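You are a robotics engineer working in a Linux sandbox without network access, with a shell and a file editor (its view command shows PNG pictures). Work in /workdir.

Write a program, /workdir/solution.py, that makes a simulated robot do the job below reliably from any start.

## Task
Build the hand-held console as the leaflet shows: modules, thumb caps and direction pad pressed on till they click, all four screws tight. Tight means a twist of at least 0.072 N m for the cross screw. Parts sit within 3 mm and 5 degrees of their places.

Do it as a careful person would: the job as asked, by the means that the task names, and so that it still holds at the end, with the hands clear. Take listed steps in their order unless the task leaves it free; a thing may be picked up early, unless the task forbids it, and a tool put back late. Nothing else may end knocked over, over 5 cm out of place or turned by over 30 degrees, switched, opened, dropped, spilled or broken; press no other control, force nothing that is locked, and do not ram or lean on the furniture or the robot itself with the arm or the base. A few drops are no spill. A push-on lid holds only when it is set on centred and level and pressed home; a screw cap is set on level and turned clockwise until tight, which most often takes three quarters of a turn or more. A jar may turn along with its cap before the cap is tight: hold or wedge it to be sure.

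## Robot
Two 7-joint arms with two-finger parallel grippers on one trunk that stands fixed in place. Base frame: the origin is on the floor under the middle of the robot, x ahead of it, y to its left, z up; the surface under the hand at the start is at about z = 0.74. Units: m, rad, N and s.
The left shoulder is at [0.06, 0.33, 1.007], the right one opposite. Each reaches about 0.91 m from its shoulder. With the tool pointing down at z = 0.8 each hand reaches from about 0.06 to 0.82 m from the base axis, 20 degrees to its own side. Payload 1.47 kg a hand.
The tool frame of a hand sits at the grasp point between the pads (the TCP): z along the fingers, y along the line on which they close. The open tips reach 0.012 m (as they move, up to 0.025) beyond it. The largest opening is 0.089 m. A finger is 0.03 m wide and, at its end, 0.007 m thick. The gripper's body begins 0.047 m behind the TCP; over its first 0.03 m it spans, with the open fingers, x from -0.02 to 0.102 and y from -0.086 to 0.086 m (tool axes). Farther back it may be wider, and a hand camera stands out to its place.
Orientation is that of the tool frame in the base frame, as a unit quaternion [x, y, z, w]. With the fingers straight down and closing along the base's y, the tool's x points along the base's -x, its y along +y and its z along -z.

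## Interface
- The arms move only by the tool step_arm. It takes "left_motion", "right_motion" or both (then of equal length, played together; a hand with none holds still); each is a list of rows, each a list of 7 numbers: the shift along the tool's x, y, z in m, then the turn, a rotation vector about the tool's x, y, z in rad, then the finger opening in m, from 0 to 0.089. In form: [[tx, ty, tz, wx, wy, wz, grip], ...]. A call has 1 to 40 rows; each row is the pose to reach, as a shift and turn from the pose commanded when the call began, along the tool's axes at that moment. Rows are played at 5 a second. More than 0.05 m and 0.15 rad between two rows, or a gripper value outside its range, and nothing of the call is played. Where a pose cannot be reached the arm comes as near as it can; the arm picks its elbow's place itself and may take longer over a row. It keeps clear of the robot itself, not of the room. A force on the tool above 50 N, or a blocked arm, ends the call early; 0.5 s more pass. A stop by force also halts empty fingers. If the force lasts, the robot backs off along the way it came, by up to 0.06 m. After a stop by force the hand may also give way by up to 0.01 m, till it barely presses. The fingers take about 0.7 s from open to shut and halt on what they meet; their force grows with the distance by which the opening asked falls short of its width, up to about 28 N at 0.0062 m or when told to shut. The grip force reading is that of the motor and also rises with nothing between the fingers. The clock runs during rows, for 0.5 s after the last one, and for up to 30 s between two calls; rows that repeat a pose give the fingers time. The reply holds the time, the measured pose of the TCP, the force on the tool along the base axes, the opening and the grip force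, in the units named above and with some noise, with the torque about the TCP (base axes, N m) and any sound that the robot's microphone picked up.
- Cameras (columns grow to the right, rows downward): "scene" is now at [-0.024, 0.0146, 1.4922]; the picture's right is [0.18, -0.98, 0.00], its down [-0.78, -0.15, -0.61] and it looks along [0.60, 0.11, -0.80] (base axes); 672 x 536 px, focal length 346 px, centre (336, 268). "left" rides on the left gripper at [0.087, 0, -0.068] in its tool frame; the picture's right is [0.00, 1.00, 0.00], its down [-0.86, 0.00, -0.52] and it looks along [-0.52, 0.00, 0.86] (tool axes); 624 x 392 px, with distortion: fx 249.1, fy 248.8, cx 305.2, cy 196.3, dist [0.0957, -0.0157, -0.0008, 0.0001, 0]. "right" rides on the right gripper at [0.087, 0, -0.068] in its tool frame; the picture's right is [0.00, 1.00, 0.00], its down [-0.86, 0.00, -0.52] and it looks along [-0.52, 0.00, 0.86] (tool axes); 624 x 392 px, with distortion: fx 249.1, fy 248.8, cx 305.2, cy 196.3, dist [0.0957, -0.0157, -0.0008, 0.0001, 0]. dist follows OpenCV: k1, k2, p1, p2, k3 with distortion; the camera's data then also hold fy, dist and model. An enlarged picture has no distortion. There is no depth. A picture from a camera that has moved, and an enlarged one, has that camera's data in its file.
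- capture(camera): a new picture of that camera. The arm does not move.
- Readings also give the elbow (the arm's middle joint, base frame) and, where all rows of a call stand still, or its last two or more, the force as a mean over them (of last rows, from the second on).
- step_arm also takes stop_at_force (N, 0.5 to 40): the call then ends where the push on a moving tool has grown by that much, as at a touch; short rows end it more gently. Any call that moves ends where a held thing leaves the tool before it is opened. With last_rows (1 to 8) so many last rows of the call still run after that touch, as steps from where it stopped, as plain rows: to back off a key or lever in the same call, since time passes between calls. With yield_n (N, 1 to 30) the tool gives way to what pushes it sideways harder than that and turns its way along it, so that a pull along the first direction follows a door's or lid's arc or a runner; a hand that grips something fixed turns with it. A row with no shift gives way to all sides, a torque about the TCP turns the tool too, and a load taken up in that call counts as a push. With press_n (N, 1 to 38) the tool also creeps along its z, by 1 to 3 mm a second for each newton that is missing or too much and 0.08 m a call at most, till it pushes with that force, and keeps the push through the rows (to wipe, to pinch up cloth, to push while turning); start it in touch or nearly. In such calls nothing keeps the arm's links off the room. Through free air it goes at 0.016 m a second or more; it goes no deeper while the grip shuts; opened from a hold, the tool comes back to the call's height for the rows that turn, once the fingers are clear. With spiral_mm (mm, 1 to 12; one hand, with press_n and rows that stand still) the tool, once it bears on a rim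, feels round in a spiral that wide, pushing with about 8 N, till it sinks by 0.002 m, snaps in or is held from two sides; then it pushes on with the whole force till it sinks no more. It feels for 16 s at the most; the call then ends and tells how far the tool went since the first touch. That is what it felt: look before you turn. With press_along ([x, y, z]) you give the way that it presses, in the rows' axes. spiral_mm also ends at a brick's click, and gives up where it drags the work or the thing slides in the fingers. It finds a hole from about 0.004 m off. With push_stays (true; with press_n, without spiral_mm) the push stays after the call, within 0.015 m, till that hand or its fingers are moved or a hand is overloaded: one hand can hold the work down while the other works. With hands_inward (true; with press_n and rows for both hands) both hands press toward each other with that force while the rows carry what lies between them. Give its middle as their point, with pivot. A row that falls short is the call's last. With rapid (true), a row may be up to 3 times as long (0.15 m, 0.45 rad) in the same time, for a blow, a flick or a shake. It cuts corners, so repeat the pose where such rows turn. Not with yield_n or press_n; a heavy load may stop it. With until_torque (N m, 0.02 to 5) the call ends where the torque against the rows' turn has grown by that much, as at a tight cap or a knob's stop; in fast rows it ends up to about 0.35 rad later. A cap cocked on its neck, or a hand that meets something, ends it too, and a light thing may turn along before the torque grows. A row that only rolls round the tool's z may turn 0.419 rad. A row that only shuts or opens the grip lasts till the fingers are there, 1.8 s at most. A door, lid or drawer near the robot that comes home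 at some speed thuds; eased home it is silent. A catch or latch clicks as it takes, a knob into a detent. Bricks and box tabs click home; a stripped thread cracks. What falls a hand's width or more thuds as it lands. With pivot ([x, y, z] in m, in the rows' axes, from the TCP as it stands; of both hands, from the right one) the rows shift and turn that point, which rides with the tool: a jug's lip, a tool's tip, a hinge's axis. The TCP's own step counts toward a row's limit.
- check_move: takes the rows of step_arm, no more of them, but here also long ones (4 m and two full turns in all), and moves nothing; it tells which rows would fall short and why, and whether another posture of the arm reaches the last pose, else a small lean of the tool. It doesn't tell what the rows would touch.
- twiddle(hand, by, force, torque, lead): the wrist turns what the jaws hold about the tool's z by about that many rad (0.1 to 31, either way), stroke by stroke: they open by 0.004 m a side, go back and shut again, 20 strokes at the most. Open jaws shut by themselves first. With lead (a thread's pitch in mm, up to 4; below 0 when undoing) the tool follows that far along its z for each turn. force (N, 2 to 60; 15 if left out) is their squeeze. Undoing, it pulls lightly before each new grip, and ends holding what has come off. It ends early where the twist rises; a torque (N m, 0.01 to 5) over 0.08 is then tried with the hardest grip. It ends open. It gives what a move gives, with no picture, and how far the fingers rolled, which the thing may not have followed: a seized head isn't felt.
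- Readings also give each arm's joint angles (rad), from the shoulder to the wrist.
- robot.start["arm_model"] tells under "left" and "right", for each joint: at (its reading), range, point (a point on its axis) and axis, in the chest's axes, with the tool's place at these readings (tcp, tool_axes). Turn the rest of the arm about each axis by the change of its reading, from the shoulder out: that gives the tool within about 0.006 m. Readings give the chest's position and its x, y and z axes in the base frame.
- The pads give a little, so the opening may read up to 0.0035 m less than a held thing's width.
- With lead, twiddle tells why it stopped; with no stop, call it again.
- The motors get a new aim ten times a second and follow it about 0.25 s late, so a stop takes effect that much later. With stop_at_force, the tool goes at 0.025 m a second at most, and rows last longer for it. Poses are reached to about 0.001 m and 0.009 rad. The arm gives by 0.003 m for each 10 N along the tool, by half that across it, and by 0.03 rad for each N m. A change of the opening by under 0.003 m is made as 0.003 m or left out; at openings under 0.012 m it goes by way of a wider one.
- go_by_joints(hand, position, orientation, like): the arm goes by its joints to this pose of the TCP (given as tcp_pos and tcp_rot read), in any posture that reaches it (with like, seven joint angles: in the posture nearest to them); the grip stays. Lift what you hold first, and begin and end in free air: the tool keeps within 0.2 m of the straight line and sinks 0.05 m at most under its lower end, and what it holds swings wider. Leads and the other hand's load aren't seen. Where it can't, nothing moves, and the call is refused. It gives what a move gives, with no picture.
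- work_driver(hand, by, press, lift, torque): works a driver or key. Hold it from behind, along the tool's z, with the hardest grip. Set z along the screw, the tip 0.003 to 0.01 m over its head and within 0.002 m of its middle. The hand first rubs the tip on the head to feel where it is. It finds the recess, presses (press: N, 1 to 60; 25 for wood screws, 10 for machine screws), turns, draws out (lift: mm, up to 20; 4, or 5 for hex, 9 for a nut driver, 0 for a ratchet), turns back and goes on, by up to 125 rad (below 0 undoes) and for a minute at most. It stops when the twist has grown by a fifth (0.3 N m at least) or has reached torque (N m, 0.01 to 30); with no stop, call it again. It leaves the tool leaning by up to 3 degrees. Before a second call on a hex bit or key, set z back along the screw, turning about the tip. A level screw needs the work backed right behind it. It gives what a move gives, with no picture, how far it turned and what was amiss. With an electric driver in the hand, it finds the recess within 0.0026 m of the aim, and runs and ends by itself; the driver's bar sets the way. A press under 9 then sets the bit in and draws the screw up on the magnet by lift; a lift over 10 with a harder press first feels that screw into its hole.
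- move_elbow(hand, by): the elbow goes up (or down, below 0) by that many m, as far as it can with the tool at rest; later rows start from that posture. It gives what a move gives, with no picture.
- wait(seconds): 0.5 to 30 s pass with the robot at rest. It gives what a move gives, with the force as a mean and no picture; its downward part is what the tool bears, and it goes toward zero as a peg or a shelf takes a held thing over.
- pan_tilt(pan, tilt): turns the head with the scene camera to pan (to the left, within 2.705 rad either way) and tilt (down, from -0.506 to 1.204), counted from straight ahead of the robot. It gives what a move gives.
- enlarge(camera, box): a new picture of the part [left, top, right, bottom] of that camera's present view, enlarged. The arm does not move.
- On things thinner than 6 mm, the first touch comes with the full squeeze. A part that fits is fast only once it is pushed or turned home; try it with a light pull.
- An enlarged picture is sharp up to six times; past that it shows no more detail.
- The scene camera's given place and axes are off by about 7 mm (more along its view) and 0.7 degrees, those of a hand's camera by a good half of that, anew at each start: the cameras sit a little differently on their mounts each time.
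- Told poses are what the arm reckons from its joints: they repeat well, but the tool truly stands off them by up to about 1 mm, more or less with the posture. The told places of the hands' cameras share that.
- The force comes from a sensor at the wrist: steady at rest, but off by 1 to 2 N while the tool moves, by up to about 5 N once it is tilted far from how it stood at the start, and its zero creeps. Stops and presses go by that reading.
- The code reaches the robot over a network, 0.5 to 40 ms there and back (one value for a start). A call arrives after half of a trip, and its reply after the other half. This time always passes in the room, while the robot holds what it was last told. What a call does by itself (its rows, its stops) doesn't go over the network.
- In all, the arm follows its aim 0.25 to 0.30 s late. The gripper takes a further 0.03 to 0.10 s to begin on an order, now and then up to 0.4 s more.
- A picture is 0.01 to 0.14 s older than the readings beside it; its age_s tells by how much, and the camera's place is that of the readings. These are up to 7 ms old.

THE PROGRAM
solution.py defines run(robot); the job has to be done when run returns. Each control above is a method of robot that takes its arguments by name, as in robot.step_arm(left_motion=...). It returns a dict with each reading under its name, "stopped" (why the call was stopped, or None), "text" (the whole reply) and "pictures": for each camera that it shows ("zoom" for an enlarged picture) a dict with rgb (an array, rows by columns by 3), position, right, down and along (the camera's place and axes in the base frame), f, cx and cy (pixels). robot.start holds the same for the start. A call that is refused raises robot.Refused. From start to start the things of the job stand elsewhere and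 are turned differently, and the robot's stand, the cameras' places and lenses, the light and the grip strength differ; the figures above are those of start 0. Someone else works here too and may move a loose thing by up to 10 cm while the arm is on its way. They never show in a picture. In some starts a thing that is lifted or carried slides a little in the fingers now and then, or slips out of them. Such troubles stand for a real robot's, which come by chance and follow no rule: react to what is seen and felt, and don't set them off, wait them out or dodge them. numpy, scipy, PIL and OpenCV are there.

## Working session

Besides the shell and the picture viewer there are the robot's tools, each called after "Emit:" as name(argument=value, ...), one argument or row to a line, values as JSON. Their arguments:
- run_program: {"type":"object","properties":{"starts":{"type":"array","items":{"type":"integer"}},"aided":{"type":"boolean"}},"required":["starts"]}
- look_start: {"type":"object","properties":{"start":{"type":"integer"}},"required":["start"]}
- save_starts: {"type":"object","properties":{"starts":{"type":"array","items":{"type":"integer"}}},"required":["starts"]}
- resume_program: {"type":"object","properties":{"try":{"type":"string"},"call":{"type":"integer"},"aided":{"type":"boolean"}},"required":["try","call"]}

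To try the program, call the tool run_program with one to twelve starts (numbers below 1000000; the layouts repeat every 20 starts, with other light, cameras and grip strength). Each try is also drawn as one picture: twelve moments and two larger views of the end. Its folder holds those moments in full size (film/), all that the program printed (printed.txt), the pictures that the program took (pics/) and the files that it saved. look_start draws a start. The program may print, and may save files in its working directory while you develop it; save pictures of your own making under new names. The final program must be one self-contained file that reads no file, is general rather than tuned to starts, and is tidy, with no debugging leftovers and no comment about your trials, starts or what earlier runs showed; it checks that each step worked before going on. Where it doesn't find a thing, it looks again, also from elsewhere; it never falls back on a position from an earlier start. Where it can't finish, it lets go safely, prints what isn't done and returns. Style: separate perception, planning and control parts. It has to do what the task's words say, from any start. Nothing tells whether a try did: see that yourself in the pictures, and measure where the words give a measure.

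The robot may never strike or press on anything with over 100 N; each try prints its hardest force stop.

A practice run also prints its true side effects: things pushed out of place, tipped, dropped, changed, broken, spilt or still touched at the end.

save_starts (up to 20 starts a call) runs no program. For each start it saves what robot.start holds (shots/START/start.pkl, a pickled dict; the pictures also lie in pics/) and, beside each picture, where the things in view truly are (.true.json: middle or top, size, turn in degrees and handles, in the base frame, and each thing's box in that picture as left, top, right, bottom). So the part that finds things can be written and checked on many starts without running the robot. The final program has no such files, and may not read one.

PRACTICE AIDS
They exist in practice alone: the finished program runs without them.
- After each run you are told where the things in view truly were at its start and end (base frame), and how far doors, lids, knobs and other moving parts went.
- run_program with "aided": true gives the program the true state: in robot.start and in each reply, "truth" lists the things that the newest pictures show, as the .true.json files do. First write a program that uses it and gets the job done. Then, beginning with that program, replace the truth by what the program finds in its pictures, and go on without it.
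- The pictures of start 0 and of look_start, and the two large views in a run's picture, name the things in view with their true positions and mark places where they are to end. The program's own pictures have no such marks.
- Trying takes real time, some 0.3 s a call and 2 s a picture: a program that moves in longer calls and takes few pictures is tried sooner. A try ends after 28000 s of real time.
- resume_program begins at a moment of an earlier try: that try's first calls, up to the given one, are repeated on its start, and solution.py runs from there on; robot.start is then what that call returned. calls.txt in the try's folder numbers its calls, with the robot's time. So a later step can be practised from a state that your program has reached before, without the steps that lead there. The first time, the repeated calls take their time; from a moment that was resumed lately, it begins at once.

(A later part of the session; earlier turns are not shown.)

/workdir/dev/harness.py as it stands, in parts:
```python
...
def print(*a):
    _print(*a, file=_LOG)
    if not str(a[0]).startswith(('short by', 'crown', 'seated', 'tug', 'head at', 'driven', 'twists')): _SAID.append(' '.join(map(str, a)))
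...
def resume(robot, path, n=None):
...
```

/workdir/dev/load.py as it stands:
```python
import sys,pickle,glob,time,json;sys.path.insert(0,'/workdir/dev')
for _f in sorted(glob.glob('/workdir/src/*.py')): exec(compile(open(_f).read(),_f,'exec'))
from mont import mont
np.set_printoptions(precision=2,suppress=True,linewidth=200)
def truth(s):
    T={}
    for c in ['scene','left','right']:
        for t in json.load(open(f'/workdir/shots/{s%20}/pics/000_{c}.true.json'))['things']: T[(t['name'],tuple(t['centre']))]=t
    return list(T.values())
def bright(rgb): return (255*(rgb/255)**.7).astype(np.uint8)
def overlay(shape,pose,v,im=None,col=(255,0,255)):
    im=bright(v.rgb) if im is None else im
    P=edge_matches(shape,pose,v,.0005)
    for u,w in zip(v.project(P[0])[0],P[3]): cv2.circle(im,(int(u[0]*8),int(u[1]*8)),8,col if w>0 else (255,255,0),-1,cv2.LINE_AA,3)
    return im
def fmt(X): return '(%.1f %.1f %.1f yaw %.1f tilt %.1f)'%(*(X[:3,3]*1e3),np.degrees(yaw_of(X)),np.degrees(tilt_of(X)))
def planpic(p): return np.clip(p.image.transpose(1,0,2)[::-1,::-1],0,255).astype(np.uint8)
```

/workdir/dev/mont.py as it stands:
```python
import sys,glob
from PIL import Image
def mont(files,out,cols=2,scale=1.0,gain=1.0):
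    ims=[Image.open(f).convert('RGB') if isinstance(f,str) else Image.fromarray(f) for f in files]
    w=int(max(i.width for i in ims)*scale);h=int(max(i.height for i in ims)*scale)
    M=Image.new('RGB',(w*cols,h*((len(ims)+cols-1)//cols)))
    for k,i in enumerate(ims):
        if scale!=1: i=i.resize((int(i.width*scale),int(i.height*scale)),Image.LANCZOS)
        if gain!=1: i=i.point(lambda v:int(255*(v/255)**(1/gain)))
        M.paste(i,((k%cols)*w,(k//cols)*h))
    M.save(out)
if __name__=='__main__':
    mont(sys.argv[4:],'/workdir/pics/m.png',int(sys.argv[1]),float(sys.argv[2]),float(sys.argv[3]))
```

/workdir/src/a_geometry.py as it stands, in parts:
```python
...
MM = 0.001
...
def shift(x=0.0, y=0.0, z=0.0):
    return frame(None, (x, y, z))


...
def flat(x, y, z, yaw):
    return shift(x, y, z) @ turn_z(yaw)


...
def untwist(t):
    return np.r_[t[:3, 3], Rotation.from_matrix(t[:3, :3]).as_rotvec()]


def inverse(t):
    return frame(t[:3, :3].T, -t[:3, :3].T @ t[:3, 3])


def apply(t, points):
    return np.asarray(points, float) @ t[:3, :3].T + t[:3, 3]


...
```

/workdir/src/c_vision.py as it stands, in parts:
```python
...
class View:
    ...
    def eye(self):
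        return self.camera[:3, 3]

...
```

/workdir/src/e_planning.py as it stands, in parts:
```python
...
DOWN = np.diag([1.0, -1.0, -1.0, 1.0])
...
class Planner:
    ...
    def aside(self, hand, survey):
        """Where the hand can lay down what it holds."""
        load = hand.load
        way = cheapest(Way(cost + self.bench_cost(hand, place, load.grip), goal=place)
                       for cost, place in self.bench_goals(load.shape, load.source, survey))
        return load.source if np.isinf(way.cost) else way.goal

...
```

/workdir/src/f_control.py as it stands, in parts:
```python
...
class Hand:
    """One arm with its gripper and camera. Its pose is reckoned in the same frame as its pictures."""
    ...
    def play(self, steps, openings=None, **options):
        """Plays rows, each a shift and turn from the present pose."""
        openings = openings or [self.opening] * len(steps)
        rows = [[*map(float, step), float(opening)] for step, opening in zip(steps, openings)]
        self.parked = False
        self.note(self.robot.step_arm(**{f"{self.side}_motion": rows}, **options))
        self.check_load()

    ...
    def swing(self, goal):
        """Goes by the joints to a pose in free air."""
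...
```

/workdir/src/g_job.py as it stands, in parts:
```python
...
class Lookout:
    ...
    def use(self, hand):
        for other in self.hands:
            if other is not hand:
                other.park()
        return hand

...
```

```bash
cd /workdir; ./sm 054; ./ln 054 1 150 190 | grep -v "^> \(install\|bring\|fetch\|find\|cand\)"
```

```text
1:T 5 amplifier module;sb 1.54;seat 0.07 0.12 0.59 0.96;ck 324
65:T 6 processor module;sb 0.02;135:crown 0.2903402938523314;138:!the processor module does not click home;sb 4.59;sb -0.11;seat -0.44 0.13 -0.08 0.79;ck 455;
TASK 5 fit the amplifier module
> inspect amplifier module (523.4 -412.0 740.1 yaw -136.0 tilt 0.1) [136s]
 #273 t316 go_b l [0.45 -0.14 0.02 2.45 -0.01 0.83 0.77] p [410.6 155.2 884.2] F [-0.2 0.2 0.5] M [-10. -20. -10.] w88.7 g0 
 #274 t317 go_b l [-0.01 -0.63 0.01 2.73 0. 1.05 0.6] p [339.8 330.3 922.7] F [0.1 -0.1 -0.2] M [40. 20. -10.] w88.7 g0 
 #275 t319 go_b l [-0.69 -0.7 0. 2.65 -0. 1.19 0.2] p [269.9 505.5 962.] F [0.1 0.3 -0.1] M [-30. 20. 0.] w88.7 g0 
 #276 t321 go_b l [-1.19 -0.33 -0. 2.28 0. 1.19 0.01] p [199.6 680.2 1000.1] F [0. 0.6 0.1] M [-90. 10. 0.] w88.7 g0 
 #277 t324 go_b r [-0.46 -0.42 0. 2.62 -0.33 0.9 0.86] p [344.6 -523.4 919.4] F [-0.6 -0.1 0.5] M [30. -70. 20.] w88.7 g0 
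 #278 t325 go_b r [-0.07 -0.01 0.04 2.55 -0.69 0.44 1.45] p [488. -368. 836.5] F [-0.9 0.4 0.] M [-30. -110. 20.] w88.7 g0 
 recognise amplifier module [279, 280] (525.8 -407.8 737.7 yaw -136.0 tilt 0.3) q0.99 s169 rating 0.99 moved 
 best_turn amplifier module [281] (525.7 -408.0 737.7 yaw -136.0 tilt 0.2) q1.00 s108 rating 1.00 moved [0.19 0.14 -0.02 0.14 0.23 0.58]
> to_seat way 1.19 right w16 slant 0.00 to (568.5 30.4 755.5 yaw -89.8 tilt 0.1)
> pick amplifier module way 1.19 right w16 slant 0.00 to (568.5 30.4 755.5 yaw -89.8 tilt 0.1) [144s]
 #282 t328 step r 4x[-1.87 -1.36 17.87 12.24 -377.87 -73.16 27.7] p [492. -370.8 819.3] F [-0.3 0.1 0.3] M [-10. -40. -10.] w27.5 g0 
 track amplifier module [283] (525.7 -408.1 738.4 yaw -135.9 tilt 0.3) q1.00 s108 moved [0.11 0.06 0.65 -3.27 -3.32 0.45]
 #284 t329 step r 1x[-0.07 -0.02 -12.67 0. 0. 0. 27.7] p [491.3 -370.6 832.] F [-0.6 0.2 0.4] M [-20. -80. -10.] w27.5 g0 
 #285 t330 step r 2x[51.08 0.5 -0.28 -4.79 2.6 5.1 27.7] p [527.4 -407.9 832.5] F [-0.3 0.2 0.5] M [-20. -50. 0.] w27.5 g0 
 #286 t332 step r 5x[-0.9 0.18 41.05 -1.62 -5.25 -3.84 27.7] sf5 p [525.9 -407.7 791.2] F [-0.5 -0.2 0.5] M [20. -80. -10.] w27.5 g0 
 settle_fit amplifier module [283, 287] (525.8 -408.1 738.7 yaw -136.0 tilt 0.3) q0.97 s210 moved [-0.08 0.13 0.34 5.79 -0.49 -0.55]
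 settle_fit amplifier module [287] (525.6 -407.8 738.2 yaw -136.0 tilt 0.2) q0.96 s104 moved [-0.08 -0.43 -0.48 -2.69 0.73 -0.71]
 #288 t333 step r 2x[0.52 -0.84 -0.6 0.94 12.99 -4.28 27.7] sf6 p [526.8 -406.8 791.1] F [-0.5 0.2 0.5] M [-30. -70. 0.] w27.5 g0 
 #289 t334 step r 2x[0.55 0.44 -0.69 0.69 2.2 7.25 27.7] sf6 p [527.2 -407.7 792.6] F [-0.4 0.2 0.3] M [-20. -50. 0.] w27.5 g0 
 #290 t335 step r 2x[-0.38 0.09 0.8 -2.15 -9.61 -1.7 27.7] sf6 p [526.6 -407.4 791.5] F [-0.5 0.1 0.4] M [0. -70. 0.] w27.5 g0 
 #291 t338 step r 12x[0.26 -0.21 17.61 0.7 2.22 -1.67 27.7] sf3.5 p [526.9 -407.2 773.5] F [-0.4 0.3 0.5] M [-30. -50. 0.] w27.5 g0 
 #292 t340 step r 9x[-0. -0.02 3.5 0. 0. 0. 27.7] sf1.5 p [526.6 -407.3 770.4] F [-0.4 0.3 0.6] M [-50. -60. 0.] w27.5 g0 
 #293 t341 step r 2x[0 27.7] p [526.7 -407.3 770.5] F [-0.4 0. 0.4] M [0. -60. 0.] w27.5 g0 
 #294 t343 step r 5x[0 7.7] p [527.3 -407.6 772.3] F [-1.9 0.2 4.7] M [0. 0. 0.] w16.0 g26 
 #295 t344 step r 3x[0.01 0.01 -6. 0. 0. 0. 7.7] sf8 p [527.3 -407.6 776.8] F [-0.5 0.1 0.2] M [-10. -70. -10.] w16.0 g25 
 #296 t346 step r 5x[0.09 0.12 -64.67 0. 0. 0. 7.7] p [526.8 -407.2 840.7] F [-0.2 0. 0.1] M [0. -10. 0.] w16.0 g25 
> offer right amplifier module (33.2 4.0 15.8 yaw -0.0) [154s]
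 #297 t348 go_b r [0.66 0.49 0.01 1.75 0. 0.9 0.67] p [511. 29. 841.2] F [-0.5 0.2 0.4] M [-30. -60. 0.] w16.0 g24 
 held_fit amplifier module [298] (508.6 27.1 805.8 yaw -83.3 tilt 2.6) q0.73 s51 moved [-0.19 1.95 -0.05 31.09 -30.08 -116.94]
 track main board [299] (567.0 63.1 750.6 yaw -89.8 tilt 0.2) q0.91 s262 moved [0.44 -1.41 -2.02 0.18 -3.61 0.65]
 #300 t350 step r 2x[57.77 -3.91 -0.37 -35.75 31.45 113.7 7.7] p [567.3 35. 841.9] F [-0.6 0.2 0.2] M [-40. -80. 0.] w16.0 g24 
 #301 t353 step r 5x[0.33 0.49 41.99 0.09 -0.83 1.62 7.7] sf5 p [568.8 32.5 799.8] F [-0.3 0.3 0.6] M [-40. -40. 10.] w16.0 g25 
 held_fit amplifier module [302] (567.1 29.6 764.5 yaw -87.7 tilt 1.4) q0.86 s60 moved [-0.25 -1.03 -0.05 -19.14 5.51 -34.68]
 settle_fit main board [299, 303, 304] (567.0 63.1 750.8 yaw -89.7 tilt 0.2) q0.89 s684 moved [-0.02 0.02 0.18 0.13 -0.1 0.34]
> lower right amplifier module (568.0 30.9 787.9 yaw -8.3 tilt 178.4) [162s]
 #305 t354 step r 2x[0 7.7] p [568.7 32.6 800.2] F [-0.5 0.3 0.5] M [-40. -70. 10.] w16.0 g24 
 #306 t355 step r 2x[0.23 0.29 2.66 18.6 -4.55 37.77 7.7] sf6 p [568.8 32.6 797.5] F [-0.4 0.2 0.8] M [-20. -50. 0.] w16.0 g25 
 #307 t356 step r 2x[0.23 0.37 -0.05 1.33 -0.98 -4.49 7.7] sf6 p [569. 32.3 797.7] F [-0.6 0.2 0.4] M [-30. -70. 0.] w16.0 g25 
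 #308 t358 step r 17x[-0.28 -0.12 10.13 0. 0. 0. 7.7] sf3.0 p [569.3 32.5 794.1] F [-0.6 0.5 0.9] M [-10. -50. -10.] w16.0 g24 STOP9
 #309 t360 step r 7x[0 7.7] {pn17} p [571.4 33.5 790.6] F [-5. -2.6 16.1] M [-150. 50. -30.] w16.0 g24 
 #310 t361 step r 2x[0 7.7] p [571.5 33.6 790.6] F [-4.7 -2.4 15.9] M [-150. 30. -40.] w16.0 g24 
short by 1.54
 #311 t363 step r 7x[0 7.7] {pn18, 'yield_n': 1} p [571.5 33.1 787.9] F [-1.9 0.3 16.7] M [-120. 10. -20.] w16.0 g24 heard: snap 
 #312 t364 step r 5x[0 7.7] {pn15, 'yield_n': 1} p [571.5 33. 787.9] F [-1.1 0.8 15.2] M [-60. -10. -20.] w16.0 g24 
 #313 t366 step r 5x[0 7.7] {pn8, 'yield_n': 1} p [571.1 32.7 788.] F [0. 0.2 9.2] M [-30. -30. 0.] w16.0 g24 
 #314 t368 step r 5x[0 7.7] {pn3, 'yield_n': 1} p [570. 32. 788.] F [0.5 1.7 3.1] M [30. -40. -20.] w16.0 g24 
 #315 t369 step r 5x[0 7.7] {pn1, 'yield_n': 1} p [569. 31.5 787.9] F [0.4 -0.1 1.] M [10. -40. -20.] w16.0 g25 
 #316 t370 step r 2x[0 22.2] p [569. 31.4 788.8] F [-0.6 0.4 2.1] M [-20. -50. 10.] w22.5 g0 
 #317 t372 step r 4x[0. -0. -12. 0. 0. 0. 22.2] p [569.4 31.7 800.6] F [-0.1 0.2 0.2] M [-30. -10. 0.] w22.5 g0 
 #318 t373 step r 3x[0.91 0.07 -31.88 0. 0. 0. 22.2] p [568.4 31.9 831.8] F [-0.4 0.2 0.4] M [-30. -50. 0.] w22.5 g0 
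 #319 t374 step r 1x[0.43 0.06 -14.99 0. 0. 0. 89.] p [569. 32. 847.5] F [-0.3 0.3 0.3] M [-40. -20. 0.] w88.7 g0 
 #322 t375 step r 3x[-70.37 0.77 0.78 -1.26 0.68 -2.5 89.] p [499.6 40.6 844.] F [-0.4 0.1 0.5] M [-10. -60. 0.] w88.7 g0 
 track main board [320, 321, 323, 324] (568.0 64.6 750.9 yaw -89.3 tilt 0.7) q0.80 s379 moved [-1.49 0.93 0.1 -10.97 3.11 6.84]
 seated_fit amplifier module [320, 321, 323, 324] (568.5 31.4 754.2 yaw -88.8 tilt 0.3) q0.96 s353 moved [0.07 0.12 0.59 8.91 -8.8 8.62]
seated amplifier module [0.07 0.12 0.59 8.91 -8.8 8.62] 0.96
CHECKPOINT 5 call 324
TASK 6 fit the processor module
> inspect processor module (531.0 -249.8 740.7 yaw 150.8 tilt 0.1) [189s]
 #325 t378 go_b r [0.33 0.01 -0.03 2.52 -0.68 0.44 1.43] p [483. -220.6 837.4] F [-0.8 0.8 0.3] M [-90. -80. -20.] w88.7 g0 
 recognise processor module [326, 327] (533.8 -248.0 738.1 yaw 150.7 tilt 0.1) q0.99 s250 rating 0.99 moved 
 best_turn processor module [328] (533.6 -248.2 738.1 yaw 150.7 tilt 0.1) q1.00 s144 rating 1.00 moved [0.08 0.35 -0. -0.23 -0.85 -0.26]
> to_seat way 0.16 right w20 slant 0.00 to (567.7 88.4 753.8 yaw -89.3 tilt 0.7)
> pick processor module way 0.16 right w20 slant 0.00 to (567.7 88.4 753.8 yaw -89.3 tilt 0.7) [193s]
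 #329 t380 step r 4x[1.07 -1.51 19.24 1.22 -373.99 -17.47 32.] p [491.4 -222.2 819.8] F [-0.3 0.1 0.4] M [-30. -30. 0.] w32.5 g0 
 track processor module [330, 331] (533.5 -248.1 737.9 yaw 150.7 tilt 0.1) q0.98 s281 moved [0.12 -0.02 -0.14 -0.98 -1.19 0.05]
 #332 t381 step r 1x[0.01 -0.01 -12.14 0. 0. 0. 32.] p [490.5 -222.8 831.4] F [-0.5 0.3 0.4] M [-40. -60. -10.] w32.5 g0 
 #333 t382 step r 2x[50.26 -0.05 -0.4 -0.47 -4.09 -2.03 32.] p [535.3 -247.6 831.7] F [-0.2 0.3 0.6] M [-40. -40. -20.] w32.5 g0 
 #334 t384 step r 5x[-0.79 0.18 40.39 5.44 2.64 -0.11 32.] sf5 p [533.9 -247.2 791.3] F [-0.3 0.2 0.5] M [-30. -40. 0.] w32.5 g0 
 settle_fit processor module [330, 331, 335] (533.7 -248.3 738.6 yaw 150.7 tilt 0.2) q0.99 s408 moved [-0.21 0.02 0.64 -0.79 4.09 -0.17]
 settle_fit processor module [335] (533.4 -248.1 738.3 yaw 150.8 tilt 0.1) q1.00 s125 moved [0.3 -0.04 -0.26 3.57 -3.48 1.29]
 #336 t386 step r 2x[0.69 0.27 -0.17 -5.23 5.35 -1.57 32.] sf6 p [534.7 -247.7 792.1] F [-0.4 0.2 0.5] M [-20. -40. 0.] w32.5 g0 
 #337 t389 step r 13x[-0.32 0.24 18.54 1.49 -0.55 0.37 32.] sf3.5 p [534. -247.9 773.4] F [-0.3 0.1 0.3] M [-10. -40. 10.] w32.5 g0 
 #338 t390 step r 9x[-0.01 0. 3.5 0. 0. 0. 32.] sf1.5 p [534. -247.9 771.7] F [-0.5 0.1 0.7] M [-10. -50. 0.] w32.5 g0 STOP6
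 #339 t391 step r 2x[0 32.] p [534. -247.9 771.7] F [-0.6 0. 0.6] M [0. -50. 0.] w32.5 g0 
 #340 t394 step r 5x[0 12.] p [534.1 -247.6 772.4] F [-0.8 -0.1 2.9] M [-10. 0. 0.] w20.0 g28 
 #341 t395 step r 4x[0.02 -0. -6. 0. 0. 0. 12.] sf8 p [533.8 -247.8 778.] F [-0.5 -0.1 0.1] M [10. -70. -10.] w20.0 g28 
 #342 t397 step r 5x[0.21 -0.02 -61.84 0. 0. 0. 12.] p [533.8 -247.8 839.8] F [-0.3 0.2 0.1] M [-30. -50. 0.] w20.0 g28 
> offer right processor module (-23.7 4.0 15.8 yaw 0.0) [204s]
 #343 t400 go_b r [0.59 0.65 0.02 1.5 -0.01 0.99 -0.96] p [569.6 29.2 840.1] F [-0.2 0.1 0.1] M [0. -20. 0.] w20.0 g28 
 held_fit processor module [344] (569.1 28.2 806.1 yaw -90.0 tilt 1.0) q0.99 s82 moved [-0.07 0.3 -0.07 9.14 2.07 7.46]
 track main board [345, 346] (568.5 64.3 750.5 yaw -89.4 tilt 0.2) q0.92 s197 moved [0.4 0.52 -0.37 -3.01 2.03 -0.08]
 #347 t401 step r 3x[60.09 -0.53 0.13 -15.37 -2.44 -10.47 12.] p [568.2 88.7 840.6] F [-0.5 0.2 0.] M [-30. -90. 10.] w20.0 g28 
 #348 t404 step r 5x[0.45 0.33 42.16 -6.89 -2.43 2.27 12.] sf5 p [568.6 88.9 798.2] F [-0.4 0.1 0.2] M [-10. -60. 0.] w20.0 g28 
 held_fit processor module [349] (569.0 88.0 764.1 yaw -88.8 tilt 0.6) q1.00 s83 moved [-0.13 -0.05 0.15 -7.52 -0.44 -8.15]
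 settle_fit main board [345, 346, 350, 351] (568.5 64.2 750.7 yaw -89.4 tilt 0.2) q0.77 s238 moved [0.02 0.01 0.15 0.1 -4.9 -0.64]
> lower right processor module (568.0 88.0 786.4 yaw 90.6 tilt 179.8) [211s]
 #352 t405 step r 2x[0 12.] p [568.6 88.9 798.4] F [-0.4 0.1 0.1] M [0. -50. 0.] w20.0 g28 
 #353 t406 step r 2x[0.31 -0.36 2.42 11.2 -8.74 10.43 12.] sf6 p [568.7 89.3 795.7] F [-0.5 0. 0.3] M [0. -70. 0.] w20.0 g28 
 #354 t407 step r 2x[-0.09 -0.44 -0.28 1.22 3.94 -2.29 12.] sf6 p [567.8 89.4 796.6] F [-0.4 0.3 0.2] M [-30. -50. -10.] w20.0 g28 
 #355 t408 step r 2x[-0.19 0.46 0.63 1.22 3.94 -0.87 12.] sf6 p [568.8 89.8 794.9] F [-0.5 0.1 0.3] M [-10. -70. 0.] w20.0 g28 
 #356 t410 step r 15x[-0.02 -0. 8.92 0. 0. 0. 12.] sf3.0 p [569.1 89.8 793.9] F [-0.3 0.1 0.9] M [20. -70. 0.] w20.0 g28 STOP8
 #357 t412 step r 7x[0 12.] {pn17} p [569.8 90.1 787.5] F [-4.2 -2.5 15.6] M [-270. 180. -10.] w20.0 g28 
 #358 t412 step r 2x[0 12.] p [569.9 90.2 787.5] F [-4. -2.5 15.6] M [-250. 180. -20.] w20.0 g28 
short by 0.02
 #359 t414 step r 7x[0 12.] {pn18, 'yield_n': 1} p [569.9 90.2 787.4] F [-1. -1.1 18.2] M [-240. 200. 20.] w20.0 g28 
 #360 t416 step r 7x[0 12.] {pn26, 'yield_n': 1} p [569.8 90.2 787.4] F [-1.1 -0.5 24.2] M [-170. 20. 10.] w20.0 g28 
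 #361 t418 step r 7x[0 12.] {pn34, 'yield_n': 1} p [569.9 90.2 787.3] F [-0.7 -0.2 33.] M [-120. 60. 20.] w20.0 g28 
 #362 t420 step r 5x[0 12.] {pn25, 'yield_n': 1} p [569.9 90.2 787.4] F [-1.2 -0.2 26.1] M [20. -130. 30.] w20.0 g28 
 #363 t422 step r 5x[0 12.] {pn15, 'yield_n': 1} p [568.9 89.3 787.5] F [0.3 1. 16.6] M [50. 20. 20.] w20.0 g28 
 #364 t423 step r 5x[0 12.] {pn8, 'yield_n': 1} p [568.3 88.6 787.4] F [0. 0.7 9.] M [30. -90. 10.] w20.0 g28 
 #365 t425 step r 5x[0 12.] {pn3, 'yield_n': 1} p [567.7 88.4 787.6] F [1. 0.8 3.] M [90. -140. 20.] w20.0 g28 
 #366 t426 step r 5x[0 12.] {pn1, 'yield_n': 1} p [567.3 88.3 787.7] F [-0.4 -0.1 1.4] M [0. -100. 10.] w20.0 g28 
 #367 t427 step r 2x[0 26.5] p [567.3 88.3 787.7] F [-0.6 0.1 0.5] M [-10. -70. 0.] w26.0 g0 
 #368 t429 step r 5x[0. 0. -12. 0. 0. 0. 26.5] p [567.3 88.3 800.4] F [-0.6 -0.1 0.1] M [10. -80. 0.] w26.0 g0 
 #369 t430 step r 3x[-0.03 0.09 -31.61 0. 0. 0. 26.5] p [567.3 87.9 831.5] F [-0.6 0.1 0.] M [0. -90. 0.] w26.0 g0 
> press_home right processor module (567.4 87.2 753.6 yaw -89.4) [234s]
 #370 t432 step r 2x[0 0.] p [567.2 87.9 831.3] F [-0.5 0. 0.3] M [10. -80. 0.] w0.0 g23 
 #371 t436 go_b r [0.72 0.79 -0.04 1.29 0.02 1.06 2.24] p [567.3 88.6 831.3] F [-0.3 0.1 0.2] M [-10. -40. 0.] w0.0 g22 
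 #372 t437 step r 3x[0.05 -0.25 25.69 -1.45 -5.06 -2.83 0.] sf5 p [567.4 88.1 805.5] F [-0.5 0.1 0.3] M [0. -60. 0.] w0.0 g22 
 #373 t441 step r 20x[0.1 0. 20. 0. 0. 0. 0.] sf3.0 p [567.9 88.5 793.9] F [-0.4 0. 0.7] M [-10. -50. 0.] w0.0 g22 STOP15
 #374 t443 step r 7x[0 0.] {pn10, 'yield_n': 1} p [568.4 89. 793.7] F [-0.2 0.4 8.8] M [-70. -90. 20.] w0.0 g22 
 #375 t445 step r 7x[0 0.] {pn18, 'yield_n': 1} p [568.6 89.2 793.7] F [-2. -1.2 19.1] M [-70. -10. -10.] w0.0 g22 
 #376 t447 step r 7x[0 0.] {pn26, 'yield_n': 1} p [568.6 89.4 793.6] F [0.1 0.3 24.4] M [40. -70. -20.] w0.0 g22 
 #377 t449 step r 7x[0 0.] {pn34, 'yield_n': 1} p [568.5 89.3 793.6] F [-1.5 -0.2 33.6] M [-110. -10. -30.] w0.0 g22 
 #378 t450 step r 5x[0 0.] {pn25, 'yield_n': 1} p [568.7 89.3 793.6] F [1.1 1.4 25.7] M [0. -90. -20.] w0.0 g22 
 #379 t452 step r 5x[0 0.] {pn15, 'yield_n': 1} p [568.2 88.8 793.7] F [0.4 1. 16.3] M [90. -70. -30.] w0.0 g22 
 #380 t453 step r 5x[0 0.] {pn8, 'yield_n': 1} p [567.2 87.4 793.9] F [1.9 1.7 6.9] M [80. -110. 10.] w0.0 g22 
 #381 t455 step r 5x[0 0.] {pn3, 'yield_n': 1} p [566.4 86.8 793.7] F [-0.3 0.6 3.6] M [0. -80. 0.] w0.0 g23 
 #382 t456 step r 5x[0 0.] {pn1, 'yield_n': 1} p [565.7 86.3 793.9] F [-0.3 0.3 0.5] M [-40. -30. 0.] w0.0 g22 
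 #383 t458 step r 2x[0 0.] p [565.9 86.2 793.9] F [-0.3 0.1 0.5] M [-20. -30. 10.] w0.0 g22 
crown 0.2903402938523314
 #384 t459 step r 4x[0. -0. -12. 0. 0. 0. 0.] p [565.6 86.1 806.3] F [-0.4 0.2 0.2] M [-20. -50. 0.] w0.0 g23 
 #385 t460 step r 2x[0.23 0.21 -25.23 0. 0. 0. 0.] p [565.7 86.3 831.4] F [-0.2 0.4 0.1] M [-50. -30. -10.] w0.0 g22 
setback: the processor module does not click home
> take_stock [255s]
> clear_hands [255s]
 #386 t461 step r 2x[0 8.] p [566. 85.9 831.1] F [-0.4 0.2 0.1] M [-20. -50. -10.] w8.0 g0 
 #387 t462 step r 5x[0. 0. -12. 0. 0. 0. 8.] p [565.8 86.2 843.7] F [-0.3 0.1 0.3] M [-10. -30. 0.] w8.0 g0 
> look_over_bench [255s]
 #388 t464 go_b r [0.52 0.11 -0.02 2.16 0.03 0.87 1.95] p [474.6 -105. 883.6] F [-0.1 0.3 0.4] M [-50. -10. 0.] w8.0 g0 
 #389 t466 go_b r [0.08 -0.45 0.02 2.61 0.02 0.99 1.47] p [382.3 -296.9 923.2] F [-0.4 0.1 0.3] M [-20. -40. -10.] w8.0 g0 
 #390 t468 go_b r [-0.59 -0.68 -0.01 2.64 0.01 1.18 0.69] p [291.7 -487.4 961.7] F [-0.3 0.3 0.2] M [-40. -40. 0.] w8.0 g0 
 #391 t469 go_b r [-1.19 -0.34 0. 2.28 -0. 1.2 0.02] p [199.8 -678.5 1000.8] F [-0.3 0.3 0.4] M [-50. -40. 0.] w8.0 g0 
 #392 t470 pan_ r [-1.19 -0.34 0. 2.28 -0. 1.2 0.02] {'pan': 0.1, 'tilt': 0.88} p [200. -678.3 1000.9] F [-0.2 0.3 0.3] M [-50. -40. -10.] w8.0 g0 
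 head [3.66 -1.31 9.27 2.98 -2.28 1.53] 7
```

```bash
cd /workdir; ./ln 054 151 260 190 | grep -v "^> \(install\|bring\|fetch\|find\|cand\)"
```

```text
 #402 t475 go_b l [-0.16 -0.75 0. 2.77 -0.04 0.95 0.22] p [354.5 385.7 951.8] F [0.2 -0.1 0.1] M [10. 40. 0.] w88.7 g0 
 #403 t477 go_b l [0.41 0.01 0.07 2.37 -0. 0.39 0.] p [509.7 91.3 902.3] F [0.3 0.4 -0.2] M [-70. 40. -20.] w88.7 g0 
 track back shell [404, 405] (562.0 63.2 739.8 yaw -89.1 tilt 0.2) q0.77 s421 moved [0.95 2.57 2.12 0.9 -2.87 25.79]
> inspect processor module (567.4 87.2 740.0 yaw -89.4) [266s]
 #406 t478 step l 2x[-19.09 -21.34 37.8 15.04 2.24 -41.48 89.] p [515.6 112.7 860.9] F [0. 0. -0.1] M [-10. -10. 0.] w88.7 g0 
 #409 t479 step l 2x[0. 45. -0. 0. 0. 0. 89.] p [496.8 71.2 860.6] F [0.3 0.3 -0.1] M [-30. 20. -10.] w88.7 g0 
 recognise processor module [407, 408, 410, 411] (568.4 86.7 754.3 yaw -89.0 tilt 1.0) q0.68 s344 rating 0.68 moved 
 best_turn processor module [412, 413, 407, 408, 410, 411] (568.3 86.8 755.5 yaw -89.0 tilt 0.1) q0.74 s582 rating 0.74 moved [-0.15 -0.05 1.26 -17.44 -6.74 0.65]
> pick processor module way 0.22 left w20 slant 0.00 to (565.6 87.0 755.6 yaw -89.1 tilt 0.2) [281s]
 #414 t490 go_b l [0.34 0.41 0.03 1.92 -0.02 0.81 -1.18] p [566.7 137.7 827.5] F [0. -0.1 -0.3] M [20. 10. 0.] w88.7 g0 
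 #415 t492 step l 2x[0 32.] p [566.7 137.6 827.6] F [-0.2 -0.1 -0.3] M [30. -20. 0.] w31.5 g0 
 track processor module [416, 417] (568.5 86.8 755.9 yaw -89.0 tilt 0.2) q0.97 s279 moved [-0.01 0.2 0.37 -4.1 0.03 0.31]
 #418 t493 step l 2x[50.43 0.38 -3.35 -2.9 2.56 0.77 32.] p [567.4 87.6 830.8] F [0.4 0.3 -0.7] M [-40. 70. 0.] w31.5 g0 
 #419 t494 step l 3x[0.52 0.07 22.74 -1.5 3.99 3.6 32.] sf5 p [567.2 87. 807.4] F [-0.1 0. -0.3] M [10. 0. 0.] w31.5 g0 
 settle_fit processor module [416, 417, 420] (568.5 86.9 755.6 yaw -89.0 tilt 0.1) q0.96 s396 moved [-0.1 -0.02 -0.32 3.49 2.04 -1.22]
 settle_fit processor module [420] (568.4 86.9 755.6 yaw -89.2 tilt 0.1) q0.98 s121 moved [0.07 -0.1 0. 2.7 -1.88 -3.39]
 #421 t495 step l 2x[-0.13 -0.25 -0.13 9.65 -8.62 1.91 32.] sf6 p [567. 86.7 807.8] F [-0.1 0.3 -0.1] M [-40. -10. 0.] w31.5 g0 
 #422 t496 step l 2x[-0.43 -0.46 0.27 1.08 -0.19 -6.56 32.] sf6 p [568.4 86.8 808.4] F [-0.1 -0.1 -0.2] M [10. -10. 0.] w31.5 g0 
 #423 t497 step l 2x[-0.35 0.95 0.87 -7.39 -0.26 1.94 32.] sf6 p [566.2 87.9 807.] F [0.2 0.2 -0.2] M [-30. 40. 0.] w31.5 g0 
 #424 t500 step l 12x[0.8 -1.29 17.37 2.52 -1.6 1.92 32.] sf3.5 p [567.6 87.4 789.3] F [0. 0.2 -0.2] M [-20. 10. 0.] w31.5 g0 
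 #425 t502 step l 9x[0. -0.01 3.5 0. 0. 0. 32.] sf1.5 p [568.1 87.3 788.5] F [0. 0.3 0.5] M [-30. 10. 0.] w31.5 g0 STOP7
 #426 t503 step l 2x[0 32.] p [568.2 87.3 788.5] F [0.1 0.3 0.3] M [-30. 30. 0.] w31.5 g0 
 #427 t506 step l 5x[0 12.] p [568.6 87. 789.2] F [-0.3 0.5 2.6] M [-10. 70. 0.] w20.0 g28 
 #428 t507 step l 4x[-0.01 0.03 -6. 0. 0. 0. 12.] sf8 p [567.9 87.3 794.5] F [-0.2 -0.2 -0.3] M [40. -20. 0.] w20.0 g28 
 #429 t508 step l 3x[-0.02 0.14 -44.46 0. 0. 0. 12.] p [567.8 86.5 838.5] F [0. -0.1 -0.6] M [30. 20. 0.] w20.0 g28 
> offer left processor module (-23.7 4.0 15.8 yaw 0.0) [292s]
 #430 t509 step l 3x[-60.82 3.11 -0.47 0.07 3.53 0.48 12.] p [563.2 147. 839.6] F [0.2 -0.1 -0.2] M [10. 40. 0.] w20.0 g28 
 held_fit processor module [431] (564.2 146.7 806.5 yaw -89.0 tilt 0.3) q0.96 s81 moved [0.22 0.14 0.2 2.85 3.83 -0.73]
 track main board [432, 433] (565.9 63.7 752.9 yaw -88.9 tilt 0.3) q0.91 s210 moved [-0.38 -0.06 0.09 -5.24 -2.7 1.84]
 #434 t511 step l 2x[59.48 -0.31 0.24 -10.21 1.33 -0.11 12.] p [564.7 87.5 839.3] F [-0.3 0.4 -0.4] M [-60. -40. 0.] w20.0 g28 
 #435 t513 step l 4x[0.11 -0.31 39.59 -3.16 2.84 -5.76 12.] sf5 p [565.1 87.9 799.4] F [0.1 0.3 0.] M [-40. 20. 0.] w20.0 g28 
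 held_fit processor module [436] (565.8 87.5 765.9 yaw -88.7 tilt 0.3) q0.96 s81 moved [-0.17 0.03 0.1 -0.2 1.76 -2.33]
 settle_fit main board [432, 433, 437, 438] (565.9 63.7 752.9 yaw -89.0 tilt 0.3) q0.92 s320 moved [-0. -0.03 -0.02 -0.57 2.44 -0.37]
> lower left processor module (566.0 87.3 789.0 yaw -89.0 tilt 179.2) [298s]
 #439 t514 step l 2x[0 12.] p [565.2 87.8 799.6] F [0.2 0.3 -0.1] M [-40. 50. 0.] w20.0 g27 
 #440 t515 step l 2x[0.14 0.31 1.9 -1.46 -3.58 5.49 12.] sf6 p [564.8 87.6 797.8] F [-0.1 -0.3 -0.2] M [40. -10. 0.] w20.0 g28 
 #441 t516 step l 2x[-0.05 -0.07 0.09 7. -3.47 -3.02 12.] sf6 p [564.5 87.7 797.6] F [-0.1 -0.2 -0.4] M [40. 0. 0.] w20.0 g28 
 #442 t518 step l 17x[0.04 -0.11 9.89 0. 0. 0. 12.] sf3.0 p [564.9 87.4 795.2] F [0.1 -0.6 0.2] M [70. 10. 10.] w20.0 g28 STOP8
 #443 t520 step l 7x[0 12.] {pn17} p [566.6 86.7 793.9] F [-3.9 2.9 16.1] M [-160. 250. -110.] w20.0 g28 
 #444 t521 step l 2x[0 12.] p [566.7 86.6 793.8] F [-3.8 2.9 16.] M [-160. 250. -90.] w20.0 g28 
short by 4.59
 #445 t538 step l 7x[0 12.] {pn14, 'spiral_mm': 2.5} p [565.1 84.8 789.1] F [-0.3 0.4 2.2] M [-90. -30. -20.] w20.0 g28 the left tool went since the first touch: [-0.0015, -0.0018, -0.0049] 
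 #446 t539 step l 2x[0 12.] p [565.1 84.8 789.1] F [-0.2 0.7 0.5] M [-90. 20. 0.] w20.0 g28 
short by -0.11
 #447 t540 step l 2x[0 26.5] p [565.1 84.7 789.2] F [-0.1 0.2 0.4] M [-70. 20. 10.] w26.0 g0 
 #448 t542 step l 5x[0. 0. -12. 0. 0. 0. 26.5] p [565.1 84.3 800.6] F [0.1 -0.2 -0.4] M [30. 20. 0.] w26.0 g0 
 #449 t543 step l 3x[-0.42 -0.51 -30.98 0. 0. 0. 26.5] p [565.1 84.7 832.] F [-0.1 0.2 -0.3] M [-20. 0. 0.] w26.0 g0 
 #450 t544 step l 1x[-0.22 -0.27 -15. 0. 0. 0. 89.] p [565.3 83.9 847.5] F [0. 0.2 -0.3] M [-30. 10. 0.] w88.7 g0 
 #453 t545 step l 3x[-70.46 0.24 0.44 -2.58 -3.48 -3.05 89.] p [558.9 154.4 847.4] F [-0.5 0. 0.] M [-10. -70. 0.] w88.7 g0 
 track main board [451, 452, 454, 455] (567.8 61.1 752.8 yaw -86.3 tilt 0.4) q0.60 s207 moved [2.57 1.89 -0.09 -5.86 -1.99 46.58]
 seated_fit processor module [451, 452, 454, 455] (566.4 85.3 755.5 yaw -85.7 tilt 0.8) q0.79 s457 moved [-0.44 0.13 -0.08 14.11 12.33 10.31]
seated processor module [-0.44 0.13 -0.08 14.11 12.33 10.31] 0.79
CHECKPOINT 6 call 455
DONE
```

```bash
cd /workdir; ls dev; for r in $(ls runs | grep -E "^0(3|4)[0-9]"); do ./sm $r 2>/dev/null | grep -E "T (5|6) " | cut -c1-200 | sed "s/^/$r /"; done
```

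```text
ck.txt
e1.py
fake.py
fv.py
g1.pkl
g1.py
g2.pkl
g2.py
g3.pkl
g3.py
g4.py
g5.py
g6.py
g_job_old.txt
geo.py
harness.py
k1.py
kin0.py
lib0.py
load.py
m1.py
m10.py
m11.py
m12.py
m13.py
m2.py
m3.py
m4.py
m5.py
m6.py
m7.py
m8.py
m9.py
mont.py
multi.pkl
off.py
pr.py
refine.py
sub.py
surveys
t1.py
t2.py
t3.py
t4.py
t5.py
t6.py
t7.py
t8.py
t9.py
u1.py
views0.pkl
x1.py
x10.py
x11.py
x12.py
x2.py
x3.py
x4.py
x5.py
x6.py
x7.py
x8.py
x9.py
040_start0 296:T 5 amplifier module;sb 6.02;seat -0.15 -0.1 -0.25 0.88;ck 317
040_start0 364:T 6 processor module;sb 5.24;seat -0.7 -0.01 -0.15 0.89;ck 380
040_start3 368:T 5 amplifier module;sb 5.82;seat -0.43 0.04 -0.03 0.96;ck 392
040_start3 437:T 6 processor module;sb 5.36;seat -0.31 -0.01 -0.23 0.93;ck 453
049_start1 328:T 5 amplifier module;sb 6.47;seat -0.29 -0.1 -0.09 0.94;ck 351
049_start1 398:T 6 processor module;sb 5.81;468:!the processor module does not click home;509:!the processor module is no longer where it was;550:!the processor module is no longer where it was;592:!the processo
049_start2 338:T 5 amplifier module;sb 6.87;seat 0.14 -0.01 0.06 0.91;ck 395
049_start2 432:T 6 processor module;sb 5.85;seat -0.58 0.05 -0.31 0.9;ck 456
049_start4 534:T 5 amplifier module;sb 6.68;seat -0.59 0.02 0.37 0.97;ck 554
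049_start4 603:T 6 processor module;sb 6.39;seat -0.43 -0.44 -0.52 0.97;ck 663
049_start5 329:T 5 amplifier module;sb 5.99;seat -0.35 0.02 0.14 0.95;ck 360
049_start5 405:T 6 processor module;sb 5.96;seat -0.33 -0.09 -0.06 0.86;ck 421
```

```bash
cd /workdir; cat > dev/m5.py <<'E'
def main(robot):
    shop = resume(robot, '052_start30/ck_4.pkl')
    rng = np.random.default_rng(0); data = []
    for hand, place in ((shop.hands[1], (0.5, -0.15, 0.87)), (shop.hands[0], (0.42, 0.2, 0.87))):
        shop.lookout.use(hand); hand.bias = np.eye(4)
        for mode in range(5):
            C = flat(*place, 0.5) @ DOWN
            hand.swing(shift(0.02, 0, 0.02) @ C); hand.swing(C)
            for k in range(14):
                T = flat(*(np.array(place) + np.r_[rng.uniform(-0.8, 0.8, 2) * MM, 0]), 0.5) @ DOWN
                up = lambda z, x=0, y=0: shift(x * MM, y * MM, z * MM) @ T
                rows = [[up(2.6), T], [up(2.6), up(2.6), up(1.8), up(1.2), up(0.6), T], [up(2.6, 0, 2), up(2.6, 0, 2), up(1.3, 0, 1), T], [up(2.6), T, T, T, T, T], [up(6), up(6), up(3), T]][mode]
                hand.play([untwist(inverse(C) @ r) for r in rows])
                data.append((hand.side, mode, C, T, hand.reading, hand.joints)); C = T
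    pickle.dump(data, open('d.pkl', 'wb'))
E
./mk m5
```

```text
(no output)
```

Emit:
resume_program(
  try="052_start30",
  call=272,
)

```text
start 30: the program ran to its end; ended at 551 s after 168 calls; force stops 0; side effects: none; picture: runs/055_start30/film.png
truly, at the start (base frame, m): beige back shell middle [0.564, 0.065, 0.76], turned -90.0 degrees; silver flat battery middle [0.431, -0.026, 0.745], turned 174.0 degrees; green main board middle [0.416, 0.12, 0.756], turned -76.0 degrees; black screen middle [0.685, 0.266, 0.757], turned -67.0 degrees; teal front shell middle [0.696, 0.426, 0.754], turned 13.0 degrees; round speaker middle [0.445, -0.104, 0.744], turned 93.0 degrees; round speaker middle [0.377, -0.228, 0.744], turned -121.0 degrees; blue processor module middle [0.535, -0.247, 0.747], turned 151.0 degrees; red amplifier module middle [0.527, -0.407, 0.747], turned -136.0 degrees; black thumb cap middle [0.401, -0.333, 0.748], turned -8.0 degrees; black thumb cap middle [0.444, -0.368, 0.748], turned -108.0 degrees; orange direction pad middle [0.515, -0.128, 0.747], turned -39.0 degrees; cross screw middle [0.651, 0.007, 0.744], turned -11.0 degrees; cross screw middle [0.353, -0.126, 0.744], turned -72.0 degrees; cross screw middle [0.635, -0.22, 0.744], turned -107.0 degrees; cross screw middle [0.591, -0.112, 0.744], turned -23.0 degrees
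truly, at the end (base frame, m): beige back shell middle [0.564, 0.065, 0.76], turned -90.0 degrees; green main board middle [0.568, 0.065, 0.769], turned -90.0 degrees; black screen middle [0.685, 0.266, 0.757], turned -67.0 degrees; teal front shell middle [0.696, 0.426, 0.754], turned 13.0 degrees; round speaker middle [0.533, 0.007, 0.747], turned 63.0 degrees; round speaker middle [0.533, 0.123, 0.747], turned -57.0 degrees; blue processor module middle [0.535, -0.247, 0.747], turned 151.0 degrees; red amplifier module middle [0.527, -0.407, 0.747], turned -136.0 degrees; black thumb cap middle [0.401, -0.333, 0.748], turned -8.0 degrees; black thumb cap middle [0.444, -0.368, 0.748], turned -108.0 degrees; orange direction pad middle [0.515, -0.128, 0.747], turned -39.0 degrees; cross screw middle [0.651, 0.007, 0.744], turned -11.0 degrees; cross screw middle [0.591, -0.112, 0.744], turned -23.0 degrees; beech block middle [0.685, 0.266, 0.747], turned -67.0 degrees; board trestle middle [0.699, 0.065, 0.747], turned -90.0 degrees; black memory chip middle [0.524, 0.58, 0.745], turned 0.0 degrees
```

```bash
cd /workdir; cat > /tmp/a.py <<'E'
exec(open('/workdir/dev/load.py').read())
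D=pickle.load(open(glob.glob('/workdir/runs/055*/d.pkl')[0],'rb'))
for side in ('right','left'):
  for mode in range(5):
    d=[x for x in D if x[0]==side and x[1]==mode]
    tip=(0,0,0.03)
    cmd=np.array([(x[3][:3,3]-x[2][:3,3])[:2] for x in d])*1e3
    e=np.array([(apply(x[4],tip)-apply(x[3],tip)) for x in d])*1e3
    r=np.array([untwist(inverse(x[3])@x[4])[3:] for x in d])*1e3
    em=e-e.mean(0)
    print(side,mode,'mean',e.mean(0),'sd',e.std(0),'rot sd',r.std(0),'corr', [round(float(np.polyfit(cmd[:,i],em[:,i],1)[0]),2) for i in (0,1)])
    if mode in (0,): print(np.c_[cmd,e].T)
E
python3 /tmp/a.py
```

```text
right 0 mean [ 0.15 -0.06  0.05] sd [0.33 0.31 0.25] rot sd [0.59 1.   0.  ] corr [-0.19, -0.06]
[[ 0.22 -0.95  1.24 -0.33 -0.1   0.44  0.07 -0.2   0.21 -0.9  -0.43  1.03 -0.09  0.61]
 [-0.37 -0.41  1.43 -0.29  0.33 -1.49  0.05  0.23  0.59 -0.19 -0.48  0.84 -0.42  0.96]
 [ 0.25 -0.09 -0.67 -0.1   0.    0.67  0.3   0.36  0.29  0.29  0.63 -0.1   0.09  0.23]
 [-0.18  0.23  0.12 -0.21 -0.34 -0.35 -0.4   0.3  -0.31  0.08  0.56 -0.18  0.24 -0.49]
 [ 0.6   0.2  -0.2   0.3   0.3   0.2   0.1  -0.3  -0.3   0.1   0.   -0.1  -0.1  -0.1 ]]
right 1 mean [ 0.23 -0.28  0.07] sd [0.18 0.28 0.22] rot sd [0.71 1.2  0.  ] corr [-0.02, 0.36]
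right 2 mean [0.35 0.02 0.18] sd [0.24 0.17 0.36] rot sd [0.59 1.   0.  ] corr [0.13, -0.02]
right 3 mean [ 0.08 -0.09  0.04] sd [0.18 0.29 0.33] rot sd [0. 0. 0.] corr [-0.11, -0.13]
right 4 mean [ 0.3  -0.03  0.06] sd [0.22 0.27 0.16] rot sd [0.69 1.17 0.  ] corr [0.09, -0.1]
left 0 mean [ 0.23 -0.18  0.06] sd [0.36 0.34 0.26] rot sd [1.1  0.65 0.5 ] corr [-0.11, -0.07]
[[ 0.08  0.47 -0.71 -0.58  0.6  -0.65  0.11  0.31  1.07 -0.13 -0.77  0.17  0.46 -0.81]
 [ 0.15 -0.72  1.22 -0.14  0.01 -0.74  0.46  0.08 -0.92 -0.11  0.59  0.87 -1.07  0.89]
 [-0.14  0.86 -0.13  0.55  0.05  0.7   0.49  0.18  0.41 -0.04  0.41 -0.24 -0.3   0.48]
 [-0.58 -0.7   0.07  0.21 -0.1  -0.05 -0.41 -0.49  0.13 -0.52 -0.26  0.21  0.38 -0.45]
 [ 0.3   0.6   0.4   0.1   0.   -0.1  -0.2  -0.3   0.1   0.   -0.1  -0.3   0.    0.4 ]]
left 1 mean [ 0.07 -0.33  0.35] sd [0.3  0.28 0.23] rot sd [1.   0.59 0.  ] corr [0.14, 0.12]
left 2 mean [ 0.22 -0.29  0.16] sd [0.24 0.33 0.18] rot sd [1.08 0.65 0.87] corr [0.05, 0.11]
left 3 mean [ 0.34 -0.26  0.22] sd [0.27 0.19 0.22] rot sd [0. 0. 0.] corr [0.03, -0.03]
left 4 mean [ 0.23 -0.26  0.19] sd [0.18 0.24 0.22] rot sd [0.87 0.22 0.  ] corr [-0.02, 0.09]
```

```bash
cd /workdir; grep -n "hand.pose\b\|self.pose\b\|taker.pose\|giver.pose" src/f_control.py src/g_job.py | grep -n "glide\|travel"
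```

```text
14:src/f_control.py:240:        return not self.glide(shift(z=-distance) @ self.pose, pace, stop_at_force=force)
19:src/f_control.py:311:        self.glide(self.pose @ shift(z=-0.012), 3 * MM)
31:src/g_job.py:312:            hand.glide(shift(z=1 * MM) @ hand.pose)
33:src/g_job.py:321:        if not hand.glide(shift(z=0.006) @ hand.pose, 2 * MM, stop_at_force=8):
35:src/g_job.py:357:            taker.glide(taker.pose @ shift(z=-0.09), 0.01)
37:src/g_job.py:362:        giver.glide(giver.pose @ shift(z=-0.08), 0.01)
44:src/g_job.py:550:        hand.glide(shift(z=0.017) @ hand.pose, 3 * MM)
46:src/g_job.py:564:        hand.glide(shift(z=0.006) @ hand.pose, 3 * MM)
47:src/g_job.py:574:        hand.glide(shift(z=0.025) @ hand.pose, 3 * MM)
```

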